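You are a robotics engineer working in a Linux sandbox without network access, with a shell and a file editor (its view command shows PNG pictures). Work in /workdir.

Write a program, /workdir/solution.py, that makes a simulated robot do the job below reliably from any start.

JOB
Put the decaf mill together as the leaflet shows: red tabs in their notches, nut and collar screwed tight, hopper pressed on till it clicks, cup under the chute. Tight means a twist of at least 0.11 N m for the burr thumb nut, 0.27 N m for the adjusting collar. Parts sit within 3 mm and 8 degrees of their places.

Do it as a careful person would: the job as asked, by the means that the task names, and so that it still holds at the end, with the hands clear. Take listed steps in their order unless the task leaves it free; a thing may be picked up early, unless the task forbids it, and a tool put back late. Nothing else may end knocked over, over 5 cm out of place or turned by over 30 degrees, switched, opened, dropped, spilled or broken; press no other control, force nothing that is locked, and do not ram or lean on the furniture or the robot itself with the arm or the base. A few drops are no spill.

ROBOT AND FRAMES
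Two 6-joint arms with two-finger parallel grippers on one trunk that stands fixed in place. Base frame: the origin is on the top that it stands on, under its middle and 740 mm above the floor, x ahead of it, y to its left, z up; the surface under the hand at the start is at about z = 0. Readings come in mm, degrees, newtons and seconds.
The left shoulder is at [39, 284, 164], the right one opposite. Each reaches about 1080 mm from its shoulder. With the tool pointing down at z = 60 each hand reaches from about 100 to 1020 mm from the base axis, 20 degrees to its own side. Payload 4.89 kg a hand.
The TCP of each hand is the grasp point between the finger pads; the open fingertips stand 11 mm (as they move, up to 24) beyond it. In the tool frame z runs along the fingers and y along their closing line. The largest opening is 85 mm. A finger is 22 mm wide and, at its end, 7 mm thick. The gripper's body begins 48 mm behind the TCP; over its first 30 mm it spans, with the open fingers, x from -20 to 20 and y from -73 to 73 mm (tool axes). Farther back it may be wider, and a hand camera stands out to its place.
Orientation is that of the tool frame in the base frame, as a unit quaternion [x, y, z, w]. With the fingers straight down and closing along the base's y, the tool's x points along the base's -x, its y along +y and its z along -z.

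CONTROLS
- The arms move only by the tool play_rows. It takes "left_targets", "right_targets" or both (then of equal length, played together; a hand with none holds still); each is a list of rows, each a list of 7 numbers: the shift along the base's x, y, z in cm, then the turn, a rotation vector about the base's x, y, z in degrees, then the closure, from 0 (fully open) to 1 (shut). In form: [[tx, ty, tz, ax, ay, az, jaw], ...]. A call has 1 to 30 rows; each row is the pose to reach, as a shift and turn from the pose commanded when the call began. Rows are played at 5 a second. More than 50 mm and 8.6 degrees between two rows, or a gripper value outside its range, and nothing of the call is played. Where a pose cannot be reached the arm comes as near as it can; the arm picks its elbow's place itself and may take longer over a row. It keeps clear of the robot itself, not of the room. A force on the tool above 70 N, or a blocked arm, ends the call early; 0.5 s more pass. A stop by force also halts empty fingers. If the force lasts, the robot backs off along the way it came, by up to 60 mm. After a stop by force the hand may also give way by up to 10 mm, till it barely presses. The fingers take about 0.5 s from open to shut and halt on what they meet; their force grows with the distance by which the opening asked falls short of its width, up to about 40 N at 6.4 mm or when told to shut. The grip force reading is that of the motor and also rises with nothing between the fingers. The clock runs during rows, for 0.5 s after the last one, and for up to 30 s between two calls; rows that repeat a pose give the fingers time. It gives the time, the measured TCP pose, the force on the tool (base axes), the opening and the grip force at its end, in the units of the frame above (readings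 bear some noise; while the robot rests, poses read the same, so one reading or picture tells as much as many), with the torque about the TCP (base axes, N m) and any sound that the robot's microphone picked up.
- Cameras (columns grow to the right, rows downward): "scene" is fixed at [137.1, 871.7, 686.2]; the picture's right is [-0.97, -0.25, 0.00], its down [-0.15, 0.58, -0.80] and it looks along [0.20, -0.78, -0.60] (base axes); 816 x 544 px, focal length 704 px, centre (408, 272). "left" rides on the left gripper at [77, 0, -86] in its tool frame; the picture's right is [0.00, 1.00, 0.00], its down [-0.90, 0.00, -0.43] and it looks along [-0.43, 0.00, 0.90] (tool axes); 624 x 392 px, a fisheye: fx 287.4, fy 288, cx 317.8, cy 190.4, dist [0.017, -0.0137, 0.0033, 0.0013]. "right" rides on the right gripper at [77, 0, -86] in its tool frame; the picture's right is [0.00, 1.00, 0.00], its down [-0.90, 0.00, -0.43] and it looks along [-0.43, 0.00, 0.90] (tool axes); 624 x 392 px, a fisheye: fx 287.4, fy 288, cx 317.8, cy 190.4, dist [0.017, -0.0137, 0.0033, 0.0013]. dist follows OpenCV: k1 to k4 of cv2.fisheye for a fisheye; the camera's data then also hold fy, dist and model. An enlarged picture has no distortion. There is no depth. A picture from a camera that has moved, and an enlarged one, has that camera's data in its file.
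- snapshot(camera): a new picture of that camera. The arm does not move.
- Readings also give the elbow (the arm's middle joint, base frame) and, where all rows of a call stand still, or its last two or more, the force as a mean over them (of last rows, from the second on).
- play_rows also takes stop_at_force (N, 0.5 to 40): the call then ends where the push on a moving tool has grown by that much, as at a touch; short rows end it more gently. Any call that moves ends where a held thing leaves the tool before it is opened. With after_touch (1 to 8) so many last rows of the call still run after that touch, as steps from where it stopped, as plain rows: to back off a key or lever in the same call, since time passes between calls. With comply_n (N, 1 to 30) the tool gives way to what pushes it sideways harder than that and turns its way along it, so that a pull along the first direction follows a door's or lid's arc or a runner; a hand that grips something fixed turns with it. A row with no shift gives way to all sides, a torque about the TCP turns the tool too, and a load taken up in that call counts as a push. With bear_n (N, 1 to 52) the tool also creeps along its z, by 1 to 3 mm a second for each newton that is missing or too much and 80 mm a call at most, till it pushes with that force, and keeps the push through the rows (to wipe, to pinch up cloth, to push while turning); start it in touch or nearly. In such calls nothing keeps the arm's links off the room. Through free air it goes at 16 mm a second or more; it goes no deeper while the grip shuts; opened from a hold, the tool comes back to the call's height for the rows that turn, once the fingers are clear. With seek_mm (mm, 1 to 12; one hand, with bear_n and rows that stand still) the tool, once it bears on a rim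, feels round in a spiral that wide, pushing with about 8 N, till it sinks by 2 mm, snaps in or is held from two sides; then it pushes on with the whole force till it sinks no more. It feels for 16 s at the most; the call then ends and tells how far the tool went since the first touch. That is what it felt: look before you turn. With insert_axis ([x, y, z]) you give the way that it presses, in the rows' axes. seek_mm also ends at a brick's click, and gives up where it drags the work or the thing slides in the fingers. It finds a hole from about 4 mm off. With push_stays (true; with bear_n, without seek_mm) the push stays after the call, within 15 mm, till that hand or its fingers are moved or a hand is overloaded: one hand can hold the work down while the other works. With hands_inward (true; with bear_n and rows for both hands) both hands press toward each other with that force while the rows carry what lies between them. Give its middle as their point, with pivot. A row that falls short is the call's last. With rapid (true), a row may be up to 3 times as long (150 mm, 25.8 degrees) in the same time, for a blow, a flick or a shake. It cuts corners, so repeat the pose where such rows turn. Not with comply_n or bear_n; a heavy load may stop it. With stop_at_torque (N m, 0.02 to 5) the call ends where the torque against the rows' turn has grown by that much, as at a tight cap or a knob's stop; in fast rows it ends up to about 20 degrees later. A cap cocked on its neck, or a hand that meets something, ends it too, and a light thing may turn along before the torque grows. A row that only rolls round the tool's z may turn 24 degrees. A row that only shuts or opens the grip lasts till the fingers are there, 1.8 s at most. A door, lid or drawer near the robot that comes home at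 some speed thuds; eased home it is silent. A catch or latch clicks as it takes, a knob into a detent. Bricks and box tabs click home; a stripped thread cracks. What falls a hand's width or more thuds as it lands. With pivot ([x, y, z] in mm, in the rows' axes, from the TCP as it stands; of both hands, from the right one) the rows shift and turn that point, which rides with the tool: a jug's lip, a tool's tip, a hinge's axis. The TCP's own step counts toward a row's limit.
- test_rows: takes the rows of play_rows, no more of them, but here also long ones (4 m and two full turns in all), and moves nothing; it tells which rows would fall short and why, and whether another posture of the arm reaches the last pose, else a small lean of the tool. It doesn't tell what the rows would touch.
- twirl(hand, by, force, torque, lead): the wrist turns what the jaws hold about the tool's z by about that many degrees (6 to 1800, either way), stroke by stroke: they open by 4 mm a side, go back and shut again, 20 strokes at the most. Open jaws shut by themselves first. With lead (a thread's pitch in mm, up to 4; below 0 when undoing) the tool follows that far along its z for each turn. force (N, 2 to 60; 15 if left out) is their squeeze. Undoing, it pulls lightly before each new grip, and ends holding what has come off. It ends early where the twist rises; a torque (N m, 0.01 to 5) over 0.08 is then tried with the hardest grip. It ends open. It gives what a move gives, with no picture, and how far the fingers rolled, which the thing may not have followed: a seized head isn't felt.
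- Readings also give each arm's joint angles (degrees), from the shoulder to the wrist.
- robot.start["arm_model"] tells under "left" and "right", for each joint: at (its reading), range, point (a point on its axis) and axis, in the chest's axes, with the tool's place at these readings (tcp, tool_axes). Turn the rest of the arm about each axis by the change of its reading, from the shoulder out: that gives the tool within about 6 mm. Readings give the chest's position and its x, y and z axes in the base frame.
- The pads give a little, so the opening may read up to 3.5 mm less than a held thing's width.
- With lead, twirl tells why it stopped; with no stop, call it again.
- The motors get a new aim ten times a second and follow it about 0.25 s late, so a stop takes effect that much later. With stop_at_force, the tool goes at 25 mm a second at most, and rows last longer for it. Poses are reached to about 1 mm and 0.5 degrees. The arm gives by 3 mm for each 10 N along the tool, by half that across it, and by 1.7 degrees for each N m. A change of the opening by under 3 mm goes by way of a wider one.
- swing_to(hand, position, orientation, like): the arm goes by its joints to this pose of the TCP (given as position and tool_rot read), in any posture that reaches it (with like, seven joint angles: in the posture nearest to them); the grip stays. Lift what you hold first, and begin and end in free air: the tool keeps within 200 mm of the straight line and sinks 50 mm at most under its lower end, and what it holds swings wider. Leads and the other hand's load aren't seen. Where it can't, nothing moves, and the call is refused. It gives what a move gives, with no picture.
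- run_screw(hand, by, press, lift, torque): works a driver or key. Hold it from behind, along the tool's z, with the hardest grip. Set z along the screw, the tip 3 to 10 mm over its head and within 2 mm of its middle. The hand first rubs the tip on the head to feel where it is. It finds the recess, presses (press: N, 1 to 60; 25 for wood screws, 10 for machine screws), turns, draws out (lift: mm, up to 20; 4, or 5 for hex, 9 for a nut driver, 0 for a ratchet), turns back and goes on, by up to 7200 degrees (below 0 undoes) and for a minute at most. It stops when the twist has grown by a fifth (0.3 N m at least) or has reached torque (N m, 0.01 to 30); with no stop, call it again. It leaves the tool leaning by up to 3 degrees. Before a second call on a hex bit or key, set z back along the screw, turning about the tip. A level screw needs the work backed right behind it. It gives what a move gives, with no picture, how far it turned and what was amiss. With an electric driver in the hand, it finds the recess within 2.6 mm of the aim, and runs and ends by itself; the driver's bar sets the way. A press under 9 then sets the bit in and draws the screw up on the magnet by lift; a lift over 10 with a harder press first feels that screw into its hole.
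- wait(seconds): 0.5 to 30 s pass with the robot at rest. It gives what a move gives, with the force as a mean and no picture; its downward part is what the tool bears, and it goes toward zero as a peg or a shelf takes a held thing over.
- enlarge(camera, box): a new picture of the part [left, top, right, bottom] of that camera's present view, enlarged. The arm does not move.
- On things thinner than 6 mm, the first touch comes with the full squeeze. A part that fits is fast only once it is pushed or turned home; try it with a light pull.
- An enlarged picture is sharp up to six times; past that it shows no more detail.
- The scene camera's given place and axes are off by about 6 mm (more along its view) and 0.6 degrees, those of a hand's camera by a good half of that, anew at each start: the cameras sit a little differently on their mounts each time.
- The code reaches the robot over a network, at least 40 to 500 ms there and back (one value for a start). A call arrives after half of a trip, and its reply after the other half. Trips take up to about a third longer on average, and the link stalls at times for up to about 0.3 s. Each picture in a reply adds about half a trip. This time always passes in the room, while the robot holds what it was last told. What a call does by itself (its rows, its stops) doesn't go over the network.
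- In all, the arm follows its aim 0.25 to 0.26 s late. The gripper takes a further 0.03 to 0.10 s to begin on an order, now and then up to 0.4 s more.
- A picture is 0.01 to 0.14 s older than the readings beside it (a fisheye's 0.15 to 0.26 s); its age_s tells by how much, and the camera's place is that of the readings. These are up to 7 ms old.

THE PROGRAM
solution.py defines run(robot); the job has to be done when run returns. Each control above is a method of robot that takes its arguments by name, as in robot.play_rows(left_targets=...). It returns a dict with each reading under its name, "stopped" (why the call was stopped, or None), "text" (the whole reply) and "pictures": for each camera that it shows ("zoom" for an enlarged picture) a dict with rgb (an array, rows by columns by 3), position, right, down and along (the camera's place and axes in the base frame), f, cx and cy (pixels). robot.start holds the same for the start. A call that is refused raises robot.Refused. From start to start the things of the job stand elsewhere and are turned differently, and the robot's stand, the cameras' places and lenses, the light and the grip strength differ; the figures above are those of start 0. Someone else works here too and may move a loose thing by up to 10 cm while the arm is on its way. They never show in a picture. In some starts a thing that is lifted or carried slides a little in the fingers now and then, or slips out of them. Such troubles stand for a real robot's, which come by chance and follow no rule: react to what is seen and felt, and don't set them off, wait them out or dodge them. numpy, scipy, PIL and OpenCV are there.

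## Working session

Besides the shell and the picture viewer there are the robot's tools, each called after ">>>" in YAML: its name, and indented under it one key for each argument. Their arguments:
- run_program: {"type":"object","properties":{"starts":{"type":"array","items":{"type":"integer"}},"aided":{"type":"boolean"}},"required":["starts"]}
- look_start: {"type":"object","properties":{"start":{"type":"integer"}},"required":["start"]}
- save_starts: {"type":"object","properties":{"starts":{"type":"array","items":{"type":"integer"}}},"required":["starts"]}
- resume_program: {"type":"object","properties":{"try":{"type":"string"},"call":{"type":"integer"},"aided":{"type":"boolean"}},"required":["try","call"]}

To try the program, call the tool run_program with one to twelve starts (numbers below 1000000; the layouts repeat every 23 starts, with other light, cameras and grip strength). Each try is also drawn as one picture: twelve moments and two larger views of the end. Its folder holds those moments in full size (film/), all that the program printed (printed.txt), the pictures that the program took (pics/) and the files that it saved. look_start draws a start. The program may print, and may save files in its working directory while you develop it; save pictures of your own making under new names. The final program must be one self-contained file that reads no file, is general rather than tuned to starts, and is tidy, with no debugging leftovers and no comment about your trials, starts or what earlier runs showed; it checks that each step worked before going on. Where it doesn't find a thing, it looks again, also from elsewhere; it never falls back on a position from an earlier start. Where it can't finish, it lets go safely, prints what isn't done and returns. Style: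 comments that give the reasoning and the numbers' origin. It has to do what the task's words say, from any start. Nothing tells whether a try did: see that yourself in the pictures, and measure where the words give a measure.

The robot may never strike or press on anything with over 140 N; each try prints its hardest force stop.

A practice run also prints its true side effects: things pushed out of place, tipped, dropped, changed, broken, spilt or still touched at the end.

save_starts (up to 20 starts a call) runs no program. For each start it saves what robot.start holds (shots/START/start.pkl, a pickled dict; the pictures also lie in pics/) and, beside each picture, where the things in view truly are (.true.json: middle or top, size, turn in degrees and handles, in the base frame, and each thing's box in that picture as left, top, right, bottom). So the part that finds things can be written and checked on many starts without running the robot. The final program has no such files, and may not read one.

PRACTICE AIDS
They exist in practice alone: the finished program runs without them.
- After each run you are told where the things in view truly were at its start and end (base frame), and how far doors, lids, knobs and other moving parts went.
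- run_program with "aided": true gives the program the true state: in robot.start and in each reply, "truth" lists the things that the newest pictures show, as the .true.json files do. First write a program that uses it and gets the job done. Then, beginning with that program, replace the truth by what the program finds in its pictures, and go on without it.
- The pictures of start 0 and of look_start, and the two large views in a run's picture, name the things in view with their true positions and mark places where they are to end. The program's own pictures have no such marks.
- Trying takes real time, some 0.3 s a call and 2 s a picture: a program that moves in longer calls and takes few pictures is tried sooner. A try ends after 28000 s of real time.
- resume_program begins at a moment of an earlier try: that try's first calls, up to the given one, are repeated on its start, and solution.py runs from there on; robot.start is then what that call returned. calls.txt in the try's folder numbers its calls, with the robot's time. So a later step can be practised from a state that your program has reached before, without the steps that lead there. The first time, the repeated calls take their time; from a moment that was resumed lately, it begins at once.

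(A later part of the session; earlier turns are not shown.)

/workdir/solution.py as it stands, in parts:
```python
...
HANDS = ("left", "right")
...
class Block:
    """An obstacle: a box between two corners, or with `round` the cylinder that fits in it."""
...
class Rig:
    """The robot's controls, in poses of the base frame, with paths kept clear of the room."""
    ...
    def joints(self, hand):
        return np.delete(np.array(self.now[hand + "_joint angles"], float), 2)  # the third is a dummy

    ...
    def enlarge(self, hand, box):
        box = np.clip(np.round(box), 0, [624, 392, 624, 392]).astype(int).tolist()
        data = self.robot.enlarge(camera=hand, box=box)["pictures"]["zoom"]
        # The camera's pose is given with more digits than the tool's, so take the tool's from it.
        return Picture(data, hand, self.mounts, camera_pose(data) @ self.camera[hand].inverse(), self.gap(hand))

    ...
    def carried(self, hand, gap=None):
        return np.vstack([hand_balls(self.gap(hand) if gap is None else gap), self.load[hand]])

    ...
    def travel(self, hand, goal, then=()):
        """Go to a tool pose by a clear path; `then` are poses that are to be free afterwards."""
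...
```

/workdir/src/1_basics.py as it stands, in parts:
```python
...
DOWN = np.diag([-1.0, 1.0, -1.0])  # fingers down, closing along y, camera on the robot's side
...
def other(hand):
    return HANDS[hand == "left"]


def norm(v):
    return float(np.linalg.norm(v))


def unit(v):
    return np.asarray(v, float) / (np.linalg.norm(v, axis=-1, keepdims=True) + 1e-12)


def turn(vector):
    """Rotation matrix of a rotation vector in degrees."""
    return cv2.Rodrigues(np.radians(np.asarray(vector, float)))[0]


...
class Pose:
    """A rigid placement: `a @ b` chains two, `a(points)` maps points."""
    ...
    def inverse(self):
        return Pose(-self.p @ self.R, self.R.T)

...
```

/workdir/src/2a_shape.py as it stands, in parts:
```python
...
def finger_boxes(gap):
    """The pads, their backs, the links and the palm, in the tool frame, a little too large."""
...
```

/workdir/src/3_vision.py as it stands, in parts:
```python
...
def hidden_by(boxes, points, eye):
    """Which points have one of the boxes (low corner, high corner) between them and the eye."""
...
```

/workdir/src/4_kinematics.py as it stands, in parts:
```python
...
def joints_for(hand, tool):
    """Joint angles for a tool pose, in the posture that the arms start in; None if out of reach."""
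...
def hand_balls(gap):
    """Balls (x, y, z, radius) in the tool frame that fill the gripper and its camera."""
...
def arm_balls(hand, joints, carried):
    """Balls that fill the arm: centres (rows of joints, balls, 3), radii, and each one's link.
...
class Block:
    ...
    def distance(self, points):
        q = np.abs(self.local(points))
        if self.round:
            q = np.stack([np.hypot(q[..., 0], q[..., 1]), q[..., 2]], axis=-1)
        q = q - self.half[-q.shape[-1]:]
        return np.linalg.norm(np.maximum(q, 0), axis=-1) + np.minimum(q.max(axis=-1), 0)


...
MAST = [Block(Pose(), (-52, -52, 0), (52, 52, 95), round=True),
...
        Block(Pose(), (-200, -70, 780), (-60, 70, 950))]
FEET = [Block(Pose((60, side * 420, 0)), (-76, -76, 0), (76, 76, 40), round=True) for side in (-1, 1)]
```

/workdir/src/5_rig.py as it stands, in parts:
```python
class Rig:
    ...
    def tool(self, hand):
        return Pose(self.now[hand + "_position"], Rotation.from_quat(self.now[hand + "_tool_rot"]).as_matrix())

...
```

```bash
cd /workdir && cat src/4_kinematics.py src/5_rig.py dev/t5.py dev/lib.py
```

```text
# ---------------------------------------------------------------------------------------------
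# The arms' geometry. The robot keeps clear of itself but not of the room, so paths are checked
# here. Lengths are those of robot.start["arm_model"]; the right arm mirrors the left one.
# Joints: base, shoulder, elbow, three of the wrist.
# ---------------------------------------------------------------------------------------------

BASE = np.array([60.0, 420.0, 164.0])
UPPER_ARM, FOREARM, WRIST, HAND = 425.0, 392.0, 100.0, 242.0
UPPER_ARM_SIDE, FOREARM_SIDE, WRIST_SIDE = 138.0, 7.0, 134.0  # offsets from the base axis
MIRROR = {"left": np.array([1.0, 1, 1]), "right": np.array([1.0, -1, 1])}
# The joints' ranges less 5 degrees; the middle wrist joint also keeps off its singular 0.
LOWEST = np.array([-165.0, -90, 12, -61, 18, -170])
HIGHEST = np.array([165.0, 107, 159, 268, 162, 170])


def links(joints):
    """For rows of joint angles of a left arm: its sideways axis, joint centres and tool frames."""
    q = np.radians(np.atleast_2d(joints)).T[:, :, None]
    ahead = np.cos(q[0]) * X - np.sin(q[0]) * Y
    side = np.sin(q[0]) * X + np.cos(q[0]) * Y

    def leaning(a):
        return np.sin(a) * ahead + np.cos(a) * Z

    elbow = BASE + UPPER_ARM * leaning(q[1])
    wrist = elbow + FOREARM * leaning(q[1] + q[2])
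    pitch = q[1] + q[2] - q[3] + np.pi / 2
    neck = leaning(pitch)
    palm = wrist - WRIST_SIDE * side + WRIST * neck
    z = np.sin(q[4]) * leaning(pitch + np.pi / 2) - np.cos(q[4]) * side
    x = -np.cos(q[5]) * neck + np.sin(q[5]) * np.cross(z, neck)
    return side, elbow, wrist, palm, palm + HAND * z, np.stack([x, np.cross(z, x), z], axis=-1)


def tool_at(hand, joints):
    place, axes = (part[0] for part in links(joints)[-2:])
    flip = MIRROR[hand]
    return Pose(place * flip, flip[:, None] * axes * flip)


def joints_for(hand, tool):
    """Joint angles for a tool pose, in the posture that the arms start in; None if out of reach."""
    flip = MIRROR[hand]
    x, _, z = (flip[:, None] * tool.R * flip).T
    palm = tool.p * flip - HAND * z - BASE
    out = np.hypot(palm[0], palm[1])
    if out < WRIST_SIDE + 5:
        return None
    pan = np.arctan2(palm[1], palm[0]) + np.arcsin(WRIST_SIDE / out)
    ahead, side = np.array([np.cos(pan), np.sin(pan), 0]), np.array([-np.sin(pan), np.cos(pan), 0])
    neck = unit(np.cross(z, side))
    r, h = (palm - WRIST * neck) @ ahead, (palm - WRIST * neck) @ Z
    cosine = (r * r + h * h - UPPER_ARM ** 2 - FOREARM ** 2) / (2 * UPPER_ARM * FOREARM)
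    if abs(cosine) > 1:
        return None
    bend = np.arccos(cosine)
    lean = np.arctan2(r, h) - np.arctan2(FOREARM * np.sin(bend), UPPER_ARM + FOREARM * cosine)
    pitch = np.arctan2(neck @ ahead, neck @ Z)
    q = np.degrees([-pan, lean, bend, lean + bend - pitch + np.pi / 2, np.arccos(np.clip(-z @ side, -1, 1)),
                    np.arctan2(x @ np.cross(z, neck), -x @ neck)])
    q[0], q[3] = wrap(q[0]), wrap(q[3] - 104) + 104
    return q if np.all((q >= LOWEST) & (q <= HIGHEST)) else None


def hand_balls(gap):
    """Balls (x, y, z, radius) in the tool frame that fill the gripper and its camera."""
    tip, inner = tip_reach(gap), gap / 2
    balls = [(0, 0, -140, 41), (0, 0, -112, 40), (78, 0, -92, 23), (50, 0, -108, 14), (-36, 0, -100, 22),
             (0, 0, -68, 21)]
    for s in (-1, 1):
        balls += [(x, s * (inner + 3.5), tip - z, 3.6) for x in (-7.5, 0, 7.5) for z in (3.5, 10, 18)]
        balls += [(x, s * (inner + 7), tip - z, 7.2) for x in (-4, 4) for z in (13, 24, 34)]
        balls += [(x, s * (inner + 8), tip - 46, 11) for x in (-9, 9)]
        balls += [(0, s * (inner + 19), tip - 50, 13), (0, s * (47 + gap / 8), tip - 72, 15),
                  (0, s * (52 + gap / 12), -84, 15), (0, s * 22, -72, 22)]
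    return np.array(balls, float)


def arm_balls(hand, joints, carried):
    """Balls that fill the arm: centres (rows of joints, balls, 3), radii, and each one's link.

    Links: 0 shoulder, 1 upper arm, 2 elbow and forearm, 3 wrist, 4 what the tool frame carries."""
    side, elbow, wrist, palm, tcp, axes = links(joints)
    base, z = BASE + 0 * side, axes[:, :, 2]
    neck = wrist - WRIST_SIDE * side
    rods = ((0, base - 120 * Z, base + 10 * Z, 64, 4),
            (0, base - 40 * side, base - 150 * side, 63, 4),
            (1, base - UPPER_ARM_SIDE * side, elbow - UPPER_ARM_SIDE * side, 56, 10),
            (2, elbow - 150 * side, elbow - 10 * side, 63, 4),
            (2, elbow - FOREARM_SIDE * side, wrist - FOREARM_SIDE * side, 45, 10),
            (3, wrist + 12 * side, neck, 44, 4),
            (3, neck - 0.2 * (palm - neck), palm, 44, 4),
            (3, palm - 20 * z, palm + 70 * z, 43, 3))
    centres = [a[:, None] + (b - a)[:, None] * np.linspace(0, 1, n)[:, None] for _, a, b, _, n in rods]
    centres.append(tcp[:, None] + np.einsum("nij,bj->nbi", axes, carried[:, :3] * MIRROR[hand]))
    radii = np.concatenate([[r] * n for *_, r, n in rods] + [carried[:, 3]])
    link = np.concatenate([[k] * n for k, *_, n in rods] + [[4] * len(carried)])
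    return np.concatenate(centres, axis=1) * MIRROR[hand], radii, link


class Block:
    """An obstacle: a box between two corners, or with `round` the cylinder that fits in it."""

    def __init__(self, pose, low, high, round=False):
        self.local = (pose @ Pose(np.add(low, high) / 2)).inverse()
        self.half, self.round = np.subtract(high, low) / 2, round

    def distance(self, points):
        q = np.abs(self.local(points))
        if self.round:
            q = np.stack([np.hypot(q[..., 0], q[..., 1]), q[..., 2]], axis=-1)
        q = q - self.half[-q.shape[-1]:]
        return np.linalg.norm(np.maximum(q, 0), axis=-1) + np.minimum(q.max(axis=-1), 0)


# The camera mast on the trunk: foot, bracket, leaning pole and head.
MAST = [Block(Pose(), (-52, -52, 0), (52, 52, 95), round=True),
        Block(Pose(), (-105, -29, 85), (70, 29, 116)),
        Block(Pose((5, 0, 110), turn(-12.5 * Y)), (-22, -22, 0), (22, 22, 720), round=True),
        Block(Pose(), (-200, -70, 780), (-60, 70, 950))]
FEET = [Block(Pose((60, side * 420, 0)), (-76, -76, 0), (76, 76, 40), round=True) for side in (-1, 1)]


class Rig:
    """The robot's controls, in poses of the base frame, with paths kept clear of the room."""

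    ROOMY = 14  # mm kept from everything on the way; long moves end up to 3 mm off

    def __init__(self, robot):
        self.robot, self.now = robot, robot.start
        self.jaw = {hand: float(np.clip(1 - self.gap(hand) / 85, 0, 1)) for hand in HANDS}
        self.load = {hand: np.zeros((0, 4)) for hand in HANDS}  # balls that fill a held part
        self.room = {}  # name: list of Blocks
        self.mounts = {hand: Pose() for hand in HANDS}  # true camera, seen from the stated one
        self.lens = {hand: robot.start["pictures"][hand] for hand in HANDS}
        self.camera = {hand: self.tool(hand).inverse() @ camera_pose(self.lens[hand]) for hand in HANDS}
        self.random = np.random.default_rng(0)

    # --- readings

    def tool(self, hand):
        return Pose(self.now[hand + "_position"], Rotation.from_quat(self.now[hand + "_tool_rot"]).as_matrix())

    def joints(self, hand):
        return np.delete(np.array(self.now[hand + "_joint angles"], float), 2)  # the third is a dummy

    def gap(self, hand):
        return float(self.now[hand + "_finger_gap"])

    def force(self, hand):
        return np.array(self.now[hand + "_force"], float)

    def call(self, control, **arguments):
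        self.now = getattr(self.robot, control)(**arguments)
        return self.now

    def steady_force(self, hand, seconds=0.5):
        self.call("wait", seconds=seconds)
        return self.force(hand)

    # --- pictures

    def aiming(self, hand, point, R, distance, row=0.0):
        """The tool pose that has `point` on the camera's axis, or `row` degrees above it."""
        camera = self.camera[hand]
        return Pose(point - R @ camera(distance * (turn(row * X) @ Z)), R)

    def enlarge(self, hand, box):
        box = np.clip(np.round(box), 0, [624, 392, 624, 392]).astype(int).tolist()
        data = self.robot.enlarge(camera=hand, box=box)["pictures"]["zoom"]
        # The camera's pose is given with more digits than the tool's, so take the tool's from it.
        return Picture(data, hand, self.mounts, camera_pose(data) @ self.camera[hand].inverse(), self.gap(hand))

    def photo(self, hand, point, radius):
        """An enlarged picture of the ball of this radius round a point."""
        q = (self.tool(hand) @ self.camera[hand] @ self.mounts[hand]).inverse()(point)
        lens = self.lens[hand]
        off_axis = np.arctan2(np.hypot(q[0], q[1]), q[2])  # the fisheye is equidistant to 1 %
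        middle = np.array([lens["cx"], lens["cy"]]) + lens["f"] * off_axis * unit(q[:2])
        half = np.clip(lens["f"] * np.arctan(radius / norm(q)), 48, 150)  # 48: no more detail below
        middle = np.clip(middle, half, np.array([624, 392]) - half)
        return self.enlarge(hand, np.concatenate([middle - half, middle + half]))

    # --- moves

    def play(self, hand, poses, opening=None, **options):
        """Run through tool poses; gives the reason for a stop, or None."""
        if opening is not None:
            self.jaw[hand] = float(np.clip(1 - opening / 85, 0, 1))
        start = self.tool(hand)
        for first in range(0, len(poses), 30):
            rows = [np.concatenate([(pose.p - start.p) / 10, turn_of(pose.R @ start.R.T), [self.jaw[hand]]]).tolist()
                    for pose in poses[first:first + 30]]
            if self.call("play_rows", **{hand + "_targets": rows}, **options)["stopped"]:
                return self.now["stopped"]
            start = poses[first + len(rows) - 1]
        return None

    def line(self, hand, goal, step=20.0, degrees=6.0, **options):
        """Go straight to a pose, `step` mm or `degrees` a row (rows are 0.2 s)."""
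        start = self.tool(hand)
        count = int(np.ceil(max(norm(goal.p - start.p) / step, norm(turn_of(goal.R @ start.R.T)) / degrees, 1)))
        return self.play(hand, [start.toward(goal, k / count) for k in range(1, count + 1)], **options)

    def settle(self, hand, goal, within=0.5, tries=6):
        """The joints stick by about a millimetre, so correct by the readings till near enough."""
        for attempt in range(tries):
            tool = self.tool(hand)
            off = (goal.p - tool.p) @ goal.R
            if norm(off * [1, 1, 0.6]) < within and norm(turn_of(goal.R @ tool.R.T)) < 0.5:
                return
            self.line(hand, tool.toward(goal, 0.75 if attempt else 1.0), step=4)

    def grip(self, hand, opening):
        self.play(hand, [self.tool(hand)], opening)

    # --- paths

    def carried(self, hand, gap=None):
        return np.vstack([hand_balls(self.gap(hand) if gap is None else gap), self.load[hand]])

    def clearance(self, hand, joints, carried=None, ignore=(), partner=True):
        """For rows of joint angles, the least distance (mm) to the room, the robot and itself."""
        carried = self.carried(hand) if carried is None else carried
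        centres, radii, link = arm_balls(hand, joints, carried)
        least = self._apart(centres, radii, link >= 3, centres, radii, link <= 1)
        least = np.minimum(least, self._apart(centres, radii, link == 4, centres, radii, link == 2))
        if partner:
            second = arm_balls(other(hand), self.joints(other(hand)), self.carried(other(hand)))
            least = np.minimum(least, self._apart(centres, radii, link >= 0, *second[:2], second[2] >= 0))
        moving, size = centres[:, link > 0], radii[link > 0]
        for block in MAST + FEET + [b for name, blocks in self.room.items() if name not in ignore for b in blocks]:
            least = np.minimum(least, (block.distance(moving) - size).min(axis=1))
        # Rows can only steer the arm while its wrist is well ahead of the base's axis.
        side, _, _, palm = links(joints)[:4]
        return np.minimum(least, np.sum((palm - BASE) * np.cross(side, Z), axis=1) - 70)

    @staticmethod
    def _apart(a, size_a, of_a, b, size_b, of_b):
        a, b = a[:, of_a], b[:, of_b]
        squares = (a * a).sum(-1)[:, :, None] + (b * b).sum(-1)[:, None] - 2 * a @ b.transpose(0, 2, 1)
        return (np.sqrt(np.maximum(squares, 0)) - size_a[of_a][:, None] - size_b[of_b]).min(axis=(1, 2))

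    def rate(self, hand, tools, **conditions):
        """The clearance of each tool pose; far below zero for those out of reach."""
        found = [joints_for(hand, tool) for tool in tools]
        reached = [k for k, q in enumerate(found) if q is not None]
        least = np.full(len(tools), -999.0)
        for first in range(0, len(reached), 200):
            batch = reached[first:first + 200]
            least[batch] = self.clearance(hand, np.array([found[k] for k in batch]), **conditions)
        return least

    def find_path(self, hand, goal):
        """Joint waypoints to `goal`: direct, else over the top, else by two growing trees."""
        start = self.joints(hand)
        near_ends = np.minimum(self.clearance(hand, np.array([start, goal])), self.ROOMY) - 1

        def free(a, b):
            way = np.linspace(a, b, int(np.abs(b - a) @ [1, 1, 0.8, 0.4, 0.4, 0.15] / 1.2) + 2)
            # Near an end that is itself tight, ask for no more room than that end has.
            needed = [room + 0.7 * np.abs(way - end)[:, :5].max(axis=1) for room, end in zip(near_ends, (start, goal))]
            return bool(np.all(self.clearance(hand, way) >= np.minimum(np.minimum(*needed), self.ROOMY - 1)))

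        def raised(joints, height):
            tool = tool_at(hand, joints)
            high = joints_for(hand, tool.shifted(Z * max(height - tool.p[2], 0)))
            return joints if high is None else high

        def shortened(path):
            short = [path[0]]
            while len(path) > 1:
                path = path[next(k for k in range(len(path) - 1, 0, -1) if k == 1 or free(path[0], path[k])):]
                short.append(path[0])
            return short

        for height in (0, 150, 240, 330, 420):
            path = [start, raised(start, height), raised(goal, height), goal]
            if all(free(a, b) for a, b in zip(path, path[1:])):
                return shortened(path)
        trees = [[[start]], [[goal]]]  # each entry is a whole path from its root
        low = np.maximum(np.minimum(start, goal) - [50, 50, 50, 70, 25, 40], LOWEST)
        high = np.minimum(np.maximum(start, goal) + [50, 30, 30, 50, 25, 40], HIGHEST)
        for k in range(700):
            target = self.random.uniform(low, high)
            branch = min(trees[k % 2], key=lambda path: norm(path[-1] - target))
            target = branch[-1] + (target - branch[-1]) * min(1, self.random.uniform(10, 60) / norm(target - branch[-1]))
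            if free(branch[-1], target):
                trees[k % 2].append(branch + [target])
                facing = min(trees[1 - k % 2], key=lambda path: norm(path[-1] - target))
                if free(facing[-1], target):
                    path = branch + [target] + facing[::-1]
                    return shortened(path[::-1] if k % 2 else path)
        raise Trouble(f"no clear path for the {hand} arm")

    def follow(self, hand, path, speed):
        """Play joint waypoints as rows of at most `speed` mm, easing in and out of each leg."""
        poses, true_start = [], self.tool(hand)
        for a, b in zip(path, path[1:]):
            fine = [tool_at(hand, q) for q in np.linspace(a, b, 25)]
            effort = np.cumsum([0] + [max(norm(v.p - u.p) / speed, norm(turn_of(v.R @ u.R.T)) / 7.5,
                                          np.abs(b - a)[:4].max() / 24 / 7.0, 1e-6) for u, v in zip(fine, fine[1:])])
            count = int(np.ceil(effort[-1])) + 1
            strides = np.array([0.5] + [1] * (count - 2) + [0.5])
            shares = np.interp(np.cumsum(strides) / strides.sum() * effort[-1], effort, np.linspace(0, 1, 25))
            poses += [tool_at(hand, a + share * (b - a)) for share in shares]
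        slip = true_start.p - tool_at(hand, path[0]).p  # the joints read to 0.1 degree only
        stopped = self.play(hand, [pose.shifted(slip) for pose in poses])
        if stopped or norm(self.tool(hand).p - poses[-1].p) > 12:
            raise Trouble(f"the {hand} arm did not get where it was sent ({stopped})")

    def make_way(self, hand, tools, carried=None):
        """Park the other arm, by the smallest move, where it leaves these tool poses free."""
        idle = other(hand)
        wanted = [q for q in (joints_for(hand, tool) for tool in tools) if q is not None]
        centres, radii, _ = arm_balls(hand, np.array(wanted), self.carried(hand) if carried is None else carried)
        centres, radii = centres.reshape(1, -1, 3), np.tile(radii, len(wanted))

        def room_left(joints):
            balls, size, link = arm_balls(idle, joints, self.carried(idle))
            return self._apart(balls, size, link >= 0, centres, radii, radii > 0)

        present = self.joints(idle)
        enough = min(60, 0.8 * min(np.hypot(*(centres[0] - BASE * MIRROR[idle])[:, :2].T) - radii - 64))
        if room_left(present)[0] >= enough:
            return
        # Postures with the tool pointing down: an easy one, a drawn-in one and two upright ones.
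        parks = np.array([(pan, lean, bend, lean + bend, 90, np.clip(present[5], -90, 90))
                          for pan in range(-150, 151, 15) for lean, bend in ((-15, 95), (-35, 105), (-25, 60), (-5, 25))],
                         float)
        parks = parks[self.clearance(idle, parks) > 30]
        left = np.array([room_left(park)[0] for park in parks])
        cost = np.abs(parks - present) @ [1, 0.5, 0.5, 0, 0, 0] + 20 * np.maximum(enough - left, 0)
        for park in parks[np.argsort(cost)[:3]]:
            try:
                return self.follow(idle, self.find_path(idle, park), 42)
            except Trouble:
                continue
        raise Trouble(f"the {idle} arm cannot get out of the way")

    def travel(self, hand, goal, then=()):
        """Go to a tool pose by a clear path; `then` are poses that are to be free afterwards."""
        joints = joints_for(hand, goal)
        if joints is None:
            raise Trouble(f"a pose is out of the {hand} arm's reach")
        self.make_way(hand, [goal, *then])
        self.follow(hand, self.find_path(hand, joints), 30 if len(self.load[hand]) else 42)


import pickle,time
def run(robot):
    rig=Rig(robot); O=Pose()
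    reach=max(max(arm_balls(h,rig.joints(h),rig.carried(h))[0][0,:,0]) for h in HANDS)
    rig.room['walls']=[Block(O,(max(615,reach+60),-2000,-100),(2000,2000,3000)),Block(O,(-2000,-2000,-100),(2000,-670,3000))]
    rig.room['unseen']=[Block(O,(-200,-800,-100),(900,1200,180)),Block(O,(440,-20,0),(900,620,268))]
    out=[]
    for h,(x,y) in (('left',(420,170)),('right',(420,-170)),('right',(200,-100)),('left',(200,100))):
        t=time.time(); rig.travel(h,Pose((x,y,380),DOWN)); print(h,rig.tool(h).p,rig.joints(h),rig.joints(other(h)),rig.now['clock'],round(time.time()-t,1))
        for box in ((108,15,328,235),(308,15,528,235)):
            p=rig.enlarge(h,box)
import sys,glob,json,pickle,time,os
for f in sorted(glob.glob('/workdir/src/[1-5]*.py')): exec(compile(open(f).read(),f,'exec'))
np.set_printoptions(precision=2,suppress=True,linewidth=170)
_CAM=Pose([77,0,-86],Rotation.from_matrix(np.column_stack([[0,1,0],[-0.903,0,-0.4295],[-0.4295,0,0.903]])).as_matrix())
def loadpic(path,hand,mounts,gap=85):
    c=json.load(open(path[:-4]+'.json')); c['rgb']=cv2.imread(path)[:,:,::-1].copy()
    p=Picture(c,hand,mounts,None,gap); p.tool=p.stated@_CAM.inverse(); p.name=path; return p
def draw(pic,items,gamma=.7,size=None):
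    im=(255*(pic.rgb[:,:,::-1]/255.)**gamma).astype(np.uint8).copy()
    for it in items:
        shape,pose=it[:2]; m=Match(pic,shape,pose,.6,it[2] if len(it)>2 else ()); g,w,pts,_=m.misfit(pose,.25)
        for u,k in zip(pic.project(pts)[0],w): cv2.circle(im,(int(u[0]*8),int(u[1]*8)),12,(0,255,0) if k>.4 else (0,0,255),-1,cv2.LINE_AA,3)
    return im if size is None else cv2.resize(im,(size,size),interpolation=cv2.INTER_AREA)
def sheet(path,ims,cols):
    ims=list(ims); ims+=[ims[0]*0]*(-len(ims)%cols)
    cv2.imwrite(path,np.vstack([np.hstack(ims[i:i+cols]) for i in range(0,len(ims),cols)]),[1,92])
def refine_dims(groups,shape,reach=.8):
    """groups: list of (pictures,pose,covers). prints suggested dr,dz per rim / dy,dz per line, with support"""
    data={}
    for pics,pose,cov in groups:
        for p in pics:
            m=Match(p,shape,pose,reach,cov); g,w,pts,sl=m.misfit(pose,reach*.5); sl=sl@pose.R; w2=m.misfit(pose,.25)[1]
            rad=unit(m.local*[1,1,0])
            for n in np.unique(m.numbers):
                k=m.numbers==n
                if len(shape.rims)<=n<len(shape.rims)+len(shape.lines): J=sl[k]
                else: J=np.column_stack([np.sum(sl[k]*rad[k],1),sl[k,2]])
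                data.setdefault(n,[]).append((J,g[k],w[k],w2[k]))
    al=shape.rims+shape.lines+shape.walls
    for n in sorted(data):
        J,g,w,w2=(np.concatenate(x) for x in zip(*data[n]))
        d=np.linalg.solve(J.T@(J*w[:,None])+np.eye(J.shape[1])*.5,J.T@(g*w)); print(n,al[n],'n',len(g),'sup %.2f'%w2.mean(),'d',d)
def solve_dims(make,d,groups,reaches,calibrate=True,spread=[10,10,.01,.01,.01,.01],free=None):
    """joint-ish alternation: dims by numeric gradient incl. pose+mount. groups: list of [pics,pose,covers]"""
    keys=free or list(d)
    for reach in reaches:
        S=make(**d); mounts=groups[0][0][0].mounts
        n=len(keys); N=n+12+6*len(groups); A=np.zeros((N,N)); b=np.zeros(N)
        A[:n,:n]=np.eye(n)/3**2
        for hi,h in enumerate(HANDS):
            st=1/np.array([3,3,3,.4,.4,.4])**2*(1 if calibrate else 1e8); k=n+6*hi; A[k:k+6,k:k+6]=np.diag(st)
            if calibrate: b[k:k+6]=-st*np.r_[mounts[h].p,turn_of(mounts[h].R)]
        Sd=[make(**{**d,k:d[k]+.01}) for k in keys]
        for gi,(pics,pose,cov) in enumerate(groups):
            k0=n+12+6*gi; A[k0:k0+6,k0:k0+6]=np.diag(1/np.array(spread)**2)
            for p in pics:
                m=Match(p,S,pose,reach,cov); g,w,pts,sl=m.misfit(pose,reach*.4); J=np.zeros((len(g),N)); sll=sl@pose.R; rad=unit(m.local*[1,1,0])
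                nr,nl=len(S.rims),len(S.lines)
                for j,S2 in enumerate(Sd):
                    for e in np.unique(m.numbers):
                        k=m.numbers==e
                        if e<nr: dr,dz=(np.array(S2.rims[e])-S.rims[e])/.01; J[k,j]=np.sum(sll[k]*(rad[k]*dr+Z*dz),1)
                        elif e<nr+nl:
                            L=np.array(S.lines[e-nr],float); D=(np.array(S2.lines[e-nr],float)-L)/.01; t=((m.local[k]-L[0])@(L[1]-L[0])/norm(L[1]-L[0])**2)[:,None]
                            J[k,j]=np.sum(sll[k]*(D[0]*(1-t)+D[1]*t),1)
                        else:
                            L=np.array(S.walls[e-nr-nl],float); D=(np.array(S2.walls[e-nr-nl])-L)/.01; t=((m.local[k,2]-L[1])/(L[3]-L[1]))[:,None]
                            dd=D[:2]*(1-t)+D[2:]*t; J[k,j]=np.sum(sll[k]*(rad[k]*dd[:,:1]+Z*dd[:,1:]),1)
                J[:,k0:k0+3]=sl; J[:,k0+3:k0+6]=np.radians(np.cross(pts-pose.p,sl)); e=p.eye; k=n+6*HANDS.index(p.hand)
                J[:,k:k+3]=-sl@e.R; J[:,k+3:k+6]=-np.radians(np.cross(pts-e.p,sl))@e.R
                w=w*min(1,60/max(1,len(g)))/max(reach*.3,m.grain)**2; A+=J.T@(J*w[:,None]); b+=J.T@(g*w)
        x=np.linalg.solve(A,b)
        for j,k in enumerate(keys): d[k]=d[k]+x[j]
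        for hi,h in enumerate(HANDS): c=x[n+6*hi:n+6*hi+6]; mounts[h]=mounts[h]@Pose(c[:3],turn(c[3:]))
        for gi,G in enumerate(groups): c=x[n+12+6*gi:n+18+6*gi]; G[1]=Pose(G[1].p+c[:3],turn(c[3:])@G[1].R)
    print({k:round(float(v),2) for k,v in d.items()})
    return make(**d)
```

```bash
cd /workdir && cat dev/m3.py; cat dev/tile.py; cat solution.py | tail -20; ls runs/009_start8; cat runs/009_start8/printed.txt | tail; python3 -c "
import json
d=json.load(open('shots/8/pics/000_scene.true.json')) if False else None
"; ls shots/8 shots/8/pics
```

```text
exec(open('/workdir/dev/m1.py').read().split("def make")[0])
def make(ri,ro,zt,rt,rs,zs,zb,zg,rg,rb,xf,xb,w,zp,bv,cx,c0,c1,zc,g0,g1,gz,gd,gy,kx,kz,kw,kz0,top=167):
    L=[((xf,-50,0),(xf,50,0)),((xb,-50,0),(xb,50,0)),((xf-bv,-50,zp),(xf-bv,50,zp))]
    for s in (-1,1):
        L+=[((-50,s*w,0),(120,s*w,0)),((50,s*(w-bv),zp),(120,s*(w-bv),zp)),((kx,s*kw,kz),(46,s*kw,kz0))]
    L+=[((kx,-kw,kz),(kx,kw,kz))]
    for r in (c0,c1):
        A=np.radians(np.arange(100,261,16)); P=[(cx+r*np.cos(a),r*np.sin(a),zc) for a in A]; L+=list(zip(P,P[1:]))
    return Shape([[(ri,zb),(ro,zb),(ro,zt),(ri,zt)],[(0,zb),(rs,zb),(rs,zs),(rt,top),(0,top)]],[(ri,zt),(ro,zt),(rt,top),(rs,zs),(rg,zg),(rb,zb)],[(rs,135,rs,155)],L,boxes=[((-54,-49.5,5),(44,49.5,zb-.8)),((xb+1,-w+1,.5),(xf-1,w-1,zp-1))])
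d=dict(ri=23.2,ro=27.7,zt=137,rt=2.83,rs=3.97,zs=165.7,zb=125.1,zg=131,rg=27.7,rb=27.7,xf=128,xb=-60,w=55,zp=10,bv=1,cx=80,c0=28.5,c1=32.5,zc=15,g0=0,g1=0,gz=0,gd=0,gy=0,kx=72,kz=98,kw=13,kz0=119)
S0=Shape(make(**d).sections,make(**d).rims,make(**d).walls,boxes=make(**d).boxes); G=[]
for h in HANDS:
    fits=[]
    for p in near:
        if p.hand==h:
            e=p.eye.R; q,s=slide(p,S0,Pose([382,-7,0],turn([0,0,168])),10,ways=(e[:,0],e[:,1])); fits.append(fit([p],S0,q,[3,3,3,.01,.01,.01],(1.5,1,.6)))
    pose=calibrate(fits,[10,10,10,.01,.01,.01]); print(h,pose.p,mounts[h].p,turn_of(mounts[h].R))
    G.append([[p for p in near if p.hand==h],Pose(pose.p,pose.R),()])
solve_dims(lambda **k:Shape(make(**k).sections,make(**k).rims,make(**k).walls,boxes=make(**k).boxes),d,G,[1,1,1,.7,.7,.7,.5,.5,.5],spread=[10,10,10,.01,.01,.01],free='ri ro zt rt rs zs zb zg rg rb'.split())
print([g[1].p for g in G])
for g,h in zip(G,HANDS): g[0]=[p for p in pics if p.hand==h]
S=solve_dims(make,d,G,[3]*5+[2]*5+[1]*5,calibrate=False,spread=[.01,.01,.01,.01,.01,2],free='xf xb w zp bv cx c0 c1 zc kx kz kw kz0'.split())
print([(g[1].p,turn_of(g[1].R)) for g in G])
pose=G[0][1]
sheet('view/a.jpg',[draw(p,[(S,pose)],.5,size=624) for p in (wide[6],front[1],front[2])],3)
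import sys,cv2,numpy as np
# tile.py out cols size [r] files...
out,cols,size=sys.argv[1],int(sys.argv[2]),int(sys.argv[3]); fs=sys.argv[4:]
rot=fs[0]=='r'
if rot: fs=fs[1:]
ims=[]
for f in fs:
    im=cv2.imread(f); s=size/max(im.shape[:2]); im=cv2.resize(im,None,fx=s,fy=s,interpolation=cv2.INTER_AREA)
    if rot: im=im[::-1,::-1].copy()
    cv2.putText(im,f.split('/')[-1][:14],(3,14),0,0.5,(0,0,255),1); ims.append(im)
H=max(i.shape[0] for i in ims); W=max(i.shape[1] for i in ims)
rows=-(-len(ims)//cols); o=np.zeros((rows*H,cols*W,3),np.uint8)
for k,i in enumerate(ims): o[k//cols*H:k//cols*H+i.shape[0],k%cols*W:k%cols*W+i.shape[1]]=i
cv2.imwrite(out,o,[cv2.IMWRITE_JPEG_QUALITY,92])
    def travel(self, hand, goal, then=()):
        """Go to a tool pose by a clear path; `then` are poses that are to be free afterwards."""
        joints = joints_for(hand, goal)
        if joints is None:
            raise Trouble(f"a pose is out of the {hand} arm's reach")
        self.make_way(hand, [goal, *then])
        self.follow(hand, self.find_path(hand, joints), 30 if len(self.load[hand]) else 42)


import pickle,time
def run(robot):
    rig=Rig(robot); O=Pose()
    reach=max(max(arm_balls(h,rig.joints(h),rig.carried(h))[0][0,:,0]) for h in HANDS)
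    rig.room['walls']=[Block(O,(max(615,reach+60),-2000,-100),(2000,2000,3000)),Block(O,(-2000,-2000,-100),(2000,-670,3000))]
    rig.room['unseen']=[Block(O,(-200,-800,-100),(900,1200,180)),Block(O,(440,-20,0),(900,620,268))]
    out=[]
    for h,(x,y) in (('left',(420,170)),('right',(420,-170)),('right',(200,-100)),('left',(200,100))):
        t=time.time(); rig.travel(h,Pose((x,y,380),DOWN)); print(h,rig.tool(h).p,rig.joints(h),rig.joints(other(h)),rig.now['clock'],round(time.time()-t,1))
        for box in ((108,15,328,235),(308,15,528,235)):
            p=rig.enlarge(h,box)
film
film.png
pics
printed.txt
solution.py
  File "solution.py", line 759, in run
    t=time.time(); rig.travel(h,Pose((x,y,380),DOWN)); print(h,rig.tool(h).p,rig.joints(h),rig.joints(other(h)),rig.now['clock'],round(time.time()-t,1))
                   ~~~~~~~~~~^^^^^^^^^^^^^^^^^^^^^^^^
  File "solution.py", line 748, in travel
    self.follow(hand, self.find_path(hand, joints), 30 if len(self.load[hand]) else 42)
                      ~~~~~~~~~~~~~~^^^^^^^^^^^^^^
  File "solution.py", line 695, in find_path
    raise Trouble(f"no clear path for the {hand} arm")
<run_path>.Trouble: no clear path for the left arm
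shots/8:
pics
start.pkl

shots/8/pics:
000_left.json
000_left.png
000_left.true.json
000_right.json
000_right.png
000_right.true.json
000_scene.json
000_scene.png
000_scene.true.json
```

View /workdir/start0/pics/000_scene.png

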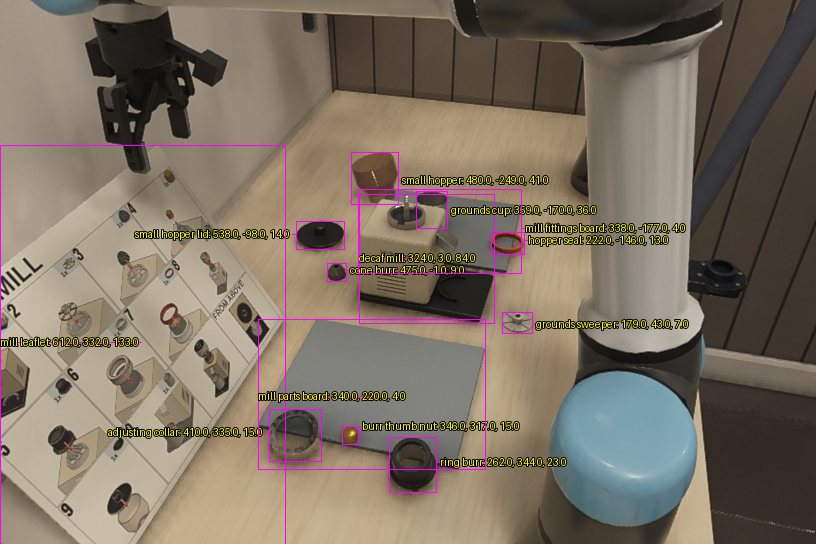

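```bash
cd /workdir && python3 - <<'E'
import re
s=open('src/5_rig.py').read()
s=s.replace("""        self.room = {}  # name: list of Blocks
""","""        self.room = {}  # name: list of Blocks
        self.floor = 0.0  # the wrist and hand stay above this height
""")
s=s.replace("""        moving, size = centres[:, link > 0], radii[link > 0]
""","""        least = np.minimum(least, (centres[:, link > 1, 2] - radii[link > 1]).min(axis=1) - self.floor)
        moving, size = centres[:, link > 0], radii[link > 0]
""")
open('src/5_rig.py','w').write(s)
E
cat >> dev/lib.py <<'E'

SHORT={'decaf mill':'mill','grounds sweeper':'sweeper','cone burr':'cone','burr thumb nut':'nut','ring burr':'ring','adjusting collar':'collar','hopper seal':'seal','small hopper':'hopper','small hopper lid':'lid','grounds cup':'cup','mill leaflet':'leaflet','mill parts board':'b1','mill fittings board':'b2'}
def truth_of(n):
    T={}
    for f in glob.glob(f'/workdir/shots/{n%23}/pics/*.true.json'):
        d=json.load(open(f))
        for t in (d if isinstance(d,list) else d.get('things',d)):
            if t['name'] in SHORT: T[SHORT[t['name']]]=t
    return T
E
head -c 900 shots/8/pics/000_scene.true.json; python3 - <<'E'
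exec(open('/workdir/dev/lib.py').read())
for n in range(23):
    T=truth_of(n); print(n,' '.join(f"{k}({t['centre'][0]:.0f},{t['centre'][1]:.0f}{'/%d'%t['tilt'] if t.get('tilt',0)>2 else ''})" for k,t in sorted(T.items()) if k not in('b1','b2')), len(T))
E
```

```text
{"time_s": 0.0, "things": [{"name": "decaf mill", "centre": [240.0, 10.0, 84.0], "size": [110.0, 188.0, 167.0], "yaw": -90.0, "tilt": 0, "foot_top_z": [0.0, 167.0], "box": [420, 214, 481, 315]}, {"name": "grounds sweeper", "centre": [76.0, 90.0, 7.0], "size": [42.0, 40.0, 14.0], "yaw": 41.0, "tilt": 0, "foot_top_z": [0.0, 14.0], "box": [396, 331, 415, 350]}, {"name": "cone burr", "centre": [42.0, 172.0, 9.0], "size": [29.0, 29.0, 18.0], "yaw": 25.0, "tilt": 0, "foot_top_z": [0.0, 18.0], "box": [360, 345, 373, 359]}, {"name": "ring burr", "centre": [93.0, 270.0, 22.0], "size": [55.0, 53.0, 36.0], "yaw": 7.0, "tilt": 10, "foot_top_z": [0.0, 45.0]}, {"name": "hopper seal", "centre": [123.0, -103.0, 13.0], "size": [53.0, 53.0, 9.0], "yaw": 90.0, "tilt": 0, "foot_top_z": [8.0, 17.0], "box": [482, 315, 508, 340]}, {"name": "small hopper lid", "centre": [128.0, -245.0, 22.0], "size": [82.0, 82.0 collar(410,335/12) cone(475,-1) cup(359,-170) hopper(480,-249/14) leaflet(612,332) lid(538,-98) mill(324,3) nut(346,317) ring(262,344/11) seal(222,-146) sweeper(179,43) 13
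1 collar(144,123) cone(370,165) cup(178,-180) hopper(436,-327) leaflet(603,210) lid(191,-288/7) mill(269,-50) nut(431,-66) ring(379,350) seal(271,64/18) sweeper(151,279) 13
2 collar(288,216) cone(146,75) cup(322,-170) hopper(441,-160) leaflet(598,256) lid(224,-160) mill(345,-38) nut(368,184) ring(173,2) seal(267,-376/10) sweeper(398,263) 13
3 collar(333,208) cone(447,-27) cup(155,-185) hopper(435,-299) leaflet(594,215) lid(267,-360/13) mill(308,-30) nut(443,-96) ring(360,83) seal(500,-126) sweeper(230,97) 13
4 collar(265,158) cone(389,290) cup(299,-41) hopper(427,-287) leaflet(594,360) lid(293,-356) mill(531,-10) nut(227,-83) ring(406,143) seal(477,-138/12) sweeper(289,61) 13
5 collar(441,227) cone(418,116/29) cup(495,-16) hopper(456,-295) leaflet(604,289) lid(246,-252) mill(340,10) nut(255,233) ring(293,290) seal(191,6) sweeper(208,170/18) 13
6 collar(251,231) cone(352,241) cup(217,-137) hopper(260,-258) leaflet(510,256) lid(105,-252/11) mill(207,10) nut(211,300) ring(129,130) seal(380,-91/9) sweeper(59,275) 12
7 collar(243,378) cone(142,222) cup(497,-36) hopper(450,-239) leaflet(612,345) lid(296,-299) mill(340,10) nut(144,288) ring(346,144) seal(196,-280/10) sweeper(268,100) 13
8 collar(309,162) cone(42,172) cup(257,-166) hopper(388,-251/10) leaflet(510,338) lid(128,-245) mill(240,10) nut(179,145) ring(93,270/10) seal(123,-103) sweeper(76,90) 12
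9 collar(154,208) cone(278,182) cup(202,-288/15) hopper(407,-294) leaflet(602,327) lid(297,-109) mill(331,19) nut(459,127) ring(279,350/9) seal(182,-9) sweeper(210,-118/20) 12
10 collar(116,160) cone(394,286/21) cup(486,-167/11) hopper(374,-202) leaflet(612,272) lid(219,-389/7) mill(340,-22) nut(185,-168/180) ring(225,326) seal(411,-305) sweeper(198,-36) 13
11 collar(155,166) cone(287,137) cup(232,69) hopper(461,-172) leaflet(600,258) lid(276,-366/11) mill(328,-43) nut(323,303/180) ring(356,187) seal(166,-63) sweeper(468,-27) 12
12 collar(247,315) cone(252,199) cup(292,-171) hopper(328,-314/14) leaflet(518,268) lid(121,-255/12) mill(274,-3) nut(102,53) ring(12,208) seal(138,-125) sweeper(149,299) 11
13 collar(291,114) cone(424,251) cup(177,-98) hopper(551,-316) leaflet(614,218) lid(356,-255) mill(460,-66) nut(383,32) ring(333,323) seal(166,0) sweeper(138,-189) 13
14 collar(391,260) cone(323,204) cup(310,-226) hopper(153,-36) leaflet(601,329) lid(157,-158) mill(350,0) nut(307,101) ring(295,263) seal(314,-130) sweeper(141,50) 13
15 collar(101,148) cone(387,355) cup(439,-91/12) hopper(313,-216) leaflet(551,325) lid(322,-95) mill(289,46) nut(464,49) ring(49,282) seal(89,-84) sweeper(312,159/18) 12
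16 collar(211,87/11) cone(348,177) cup(376,98) hopper(495,-4) leaflet(603,271) lid(295,-195) mill(337,-44) nut(184,319) ring(319,356) seal(411,-343) sweeper(123,-19) 13
17 collar(173,295) cone(266,338/18) cup(186,-357) hopper(366,-297/17) leaflet(512,297) lid(168,-253) mill(286,1) nut(307,206) ring(107,155/21) seal(103,-154/12) sweeper(95,-44) 11
18 collar(428,170) cone(245,236) cup(133,-116) hopper(342,-189) leaflet(589,282) lid(216,-271/13) mill(331,29) nut(306,127) ring(214,336/13) seal(455,-155) sweeper(425,338/14) 12
19 collar(84,104) cone(136,288) cup(122,-206) hopper(338,-329) leaflet(507,375) lid(125,-22/8) mill(300,48) ring(342,283) seal(263,-167) sweeper(197,306) 11
20 collar(302,243) cone(228,320) cup(451,-167) hopper(326,-221) leaflet(621,323) lid(170,-242/7) mill(336,5) nut(404,365) ring(186,13) seal(162,140) sweeper(238,108/18) 11
21 collar(186,45) cone(446,126) cup(114,-65) hopper(517,1) leaflet(583,319) lid(295,-295) mill(340,10) nut(402,398) ring(194,338/3) seal(332,-134) sweeper(330,269) 12
22 collar(239,435) cone(394,155/20) cup(361,-98) hopper(178,2) leaflet(596,329) lid(317,-241) mill(345,47) nut(438,233) ring(228,335) seal(433,-253) sweeper(409,339) 13
```

```bash
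cd /workdir && cat > dev/cov.py <<'E'
exec(open('/workdir/dev/lib.py').read())
import matplotlib
E
cat > dev/cov.py <<'E'
exec(open('/workdir/dev/lib.py').read())
def seen(hand,tool,P,others):
    q=joints_for(hand,tool)
    if q is None: print('unreach',hand,tool.p); return np.zeros(len(P),bool)
    cam=tool@_CAM; c=cam.inverse()(P); off=np.arctan2(np.hypot(c[:,0],c[:,1]),c[:,2]); px=np.array([318,190])+287*off[:,None]*unit(c[:,:2])
    ok=(px[:,0]>20)&(px[:,0]<604)&(px[:,1]>15)&(px[:,1]<380)&(np.degrees(np.arccos(-unit(P-cam.p)[:,2]))<48)
    ok&=~hidden_by(finger_boxes(85),tool.inverse()(P),tool.inverse()(cam.p))
    for h,qq in ((hand,q),(other(hand),others)):
        C,R,L=arm_balls(h,qq,hand_balls(85)); C=C[0]
        k=(L<3) if h==hand else L>=0
        ray=unit(P-cam.p); t=np.clip((C[k]-cam.p)@ray.T,0,np.linalg.norm(P-cam.p,axis=1)); d=np.linalg.norm(cam.p+t[...,None]*ray-C[k][:,None],axis=-1)
        ok&=(d>R[k][:,None]+8).all(0)
    for s in np.linspace(0,1,40):
        for b in MAST+FEET: ok&=b.distance(cam.p+s*(P-cam.p))>5
    return ok,px
xs=np.arange(0,640,20); ys=np.arange(480,-481,-20)
P=np.array([(x,y,10) for x in xs[::-1] for y in ys],float)
def Rz(a): return turn(a*Z)@DOWN
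views=[('left',Pose((420,170,380),DOWN),Pose((420,-230,380),DOWN)),('right',Pose((420,-170,380),DOWN),Pose((420,170,380),DOWN)),
('right',Pose((200,-100,380),DOWN),Pose((420,170,380),DOWN)),('left',Pose((200,100,380),DOWN),Pose((420,-170,380),DOWN))]
if len(sys.argv)>1: views=eval(sys.argv[1])
cnt=0
for h,t,o in views:
    ok,px=seen(h,t,P,joints_for(other(h),o)); cnt=cnt+ok*1; print(h,joints_for(h,t))
for x,row in zip(xs[::-1],cnt.reshape(len(xs),-1)): print('%4d'%x,''.join(str(c) if c else '.' for c in row))
E
python3 dev/cov.py; python3 dev/cov.py "[('left',Pose((440,170,380),turn(15*Y)@DOWN),Pose((420,-230,380),DOWN)),('right',Pose((440,-170,380),turn(15*Y)@DOWN),Pose((420,170,380),DOWN)),
('right',Pose((220,-170,380),turn(20*Y)@DOWN),Pose((420,170,380),DOWN)),('left',Pose((220,170,380),turn(20*Y)@DOWN),Pose((420,-170,380),DOWN))]"
```

```text
left [16.98 -9.85 94.1  84.25 90.   16.98]
right [16.98 -9.85 94.1  84.25 90.   16.98]
right [ 43.81 -22.68 103.01  80.33  90.    43.81]
left [ 43.81 -22.68 103.01  80.33  90.    43.81]
 620 1111111111112223333333332333333333222111111111111
 600 1111111111122233333333334333333333322211111111111
 580 1111111111122233333333334333333333322211111111111
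 560 1111111111222233333333334333333333322221111111111
 540 1111111111333333333344444444433333333331111111111
 520 1111111112333333333344444444433333333332111111111
 500 1112111112333433333344444444433333343332111112111
 480 1122211112334443333344444444433333444332111122211
 460 1222222122344444433344444444433344444432212222221
 440 2222222122444444433344444444433344444442212222222
 420 2222222234444444444444444444444444444444322222222
 400 2222222244444444444444444444444444444444422222222
 380 2222222244444444444444444444444444444444422222222
 360 2222222344444444444444444444444444444444432222222
 340 2222222344444444444444444444444444444444432222222
 320 2222223344444444444444444444444444444444433222222
 300 2222223344444444444444444444444444444444433222222
 280 2222233344444444444444444444444444444444433322222
 260 2222233344333333333333444443333333333334433322222
 240 2222122233333333333332222222333333333333322212222
 220 1111122233333333222222222222222223333333322211111
 200 1111222223333222222222222222222222223333222221111
 180 1111222222222222222222222222222222222222222221111
 160 1111222222222222222222222222222222222222222221111
 140 11..22222222222222222222222222222222222222222..11
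 120 ......2222222222222222222222222222222222222......
 100 .......22222222222222222222222222222222222.......
  80 .......22222222222222222222222222222222222.......
  60 ........2222222222222111.1112222222222222........
  40 .......22222211111111.......11111111222222.......
  20 ........111111111...............111111111........
   0 ........11111.......................11111........
left [14.17  0.64 82.04 68.12 86.37 13.71]
right [14.17  0.64 82.04 68.12 86.37 13.71]
right [ 23.23 -21.66  99.86  59.71  82.25  21.96]
left [ 23.23 -21.66  99.86  59.71  82.25  21.96]
 620 11.....11222222222211111211111222222222211.....11
 600 11.....11222222222211111211111222222222211.....11
 580 111....11222222222221111211112222222222211....111
 560 11111..12222222222222211211222222222222221..11111
 540 1111111122222222222222222222222222222222211111111
 520 1111111122222222222222222222222222222222211111111
 500 1111111222223333333322222222233333333222221111111
 480 1111111222223333333322222222233333333222221111111
 460 1111111222223333333322222222233333333222221111111
 440 1111111222223333333322222222233333333222221111111
 420 1111111222223333333322222222233333333222221111111
 400 1111111222223333333322222222233333333222221111111
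 380 2111111234444444443333332333333444444444321111112
 360 2211111244444444444333332333334444444444421111122
 340 2221111244444444444433332333344444444444421111222
 320 2222111444444444444443334333444444444444441112222
 300 2222211444444444444444334334444444444444441122222
 280 2222222444444444444444444444444444444444442222222
 260 2222222344444444444444444444444444444444432222222
 240 2222222344444444444444444444444444444444432222222
 220 2222222344444444444444444444444444444444432222222
 200 2222222344444444444444444444444444444444432222222
 180 2222222334444444444444444444444444444444332222222
 160 2222222323333333333333334333333333333333232222222
 140 221.11122233333333322222222222333333333222111.122
 120 ......1222333332222222222222222222333332221......
 100 .......22222222222222222222222222222222222.......
  80 .......22222222222222222222222222222222222.......
  60 ........222222222222222222222222222222222........
  40 .......122222222222211.....112222222222221.......
  20 ........11222222222211.....11222222222211........
   0 ........11112222222211.....11222222221111........
```

```bash
cd /workdir && cat > dev/t5.py <<'E'
import pickle,time
def run(robot):
    rig=Rig(robot); O=Pose()
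    reach=max(max(arm_balls(h,rig.joints(h),rig.carried(h))[0][0,:,0]) for h in HANDS)
    rig.room['walls']=[Block(O,(max(615,reach+60),-2000,-100),(2000,2000,3000)),Block(O,(-2000,-2000,-100),(2000,-670,3000))]
    rig.room['unseen']=[Block(O,(440,-20,0),(900,620,268))]
    rig.floor=180
    out=[]
    for h,(x,y,t) in (('left',(440,170,15)),('right',(440,-170,15)),('right',(220,-170,20)),('left',(220,170,20))):
        rig.travel(h,Pose((x,y,380),turn(t*Y)@DOWN))
        for box in ((84,0,324,240),(312,0,552,240)):
            p=rig.enlarge(h,box); out.append((h,{k:rig.joints(k) for k in HANDS}))
    print(rig.now['clock'])
    pickle.dump(out,open('q.pkl','wb'))
E
cat > dev/build.sh <<'E'
#!/bin/bash
cd /workdir; for f in src/[1-5]*.py "$@"; do cat $f; done > solution.py; python3 -m py_compile solution.py
E
chmod +x dev/build.sh; dev/build.sh dev/t5.py
```

```text
(no output)
```

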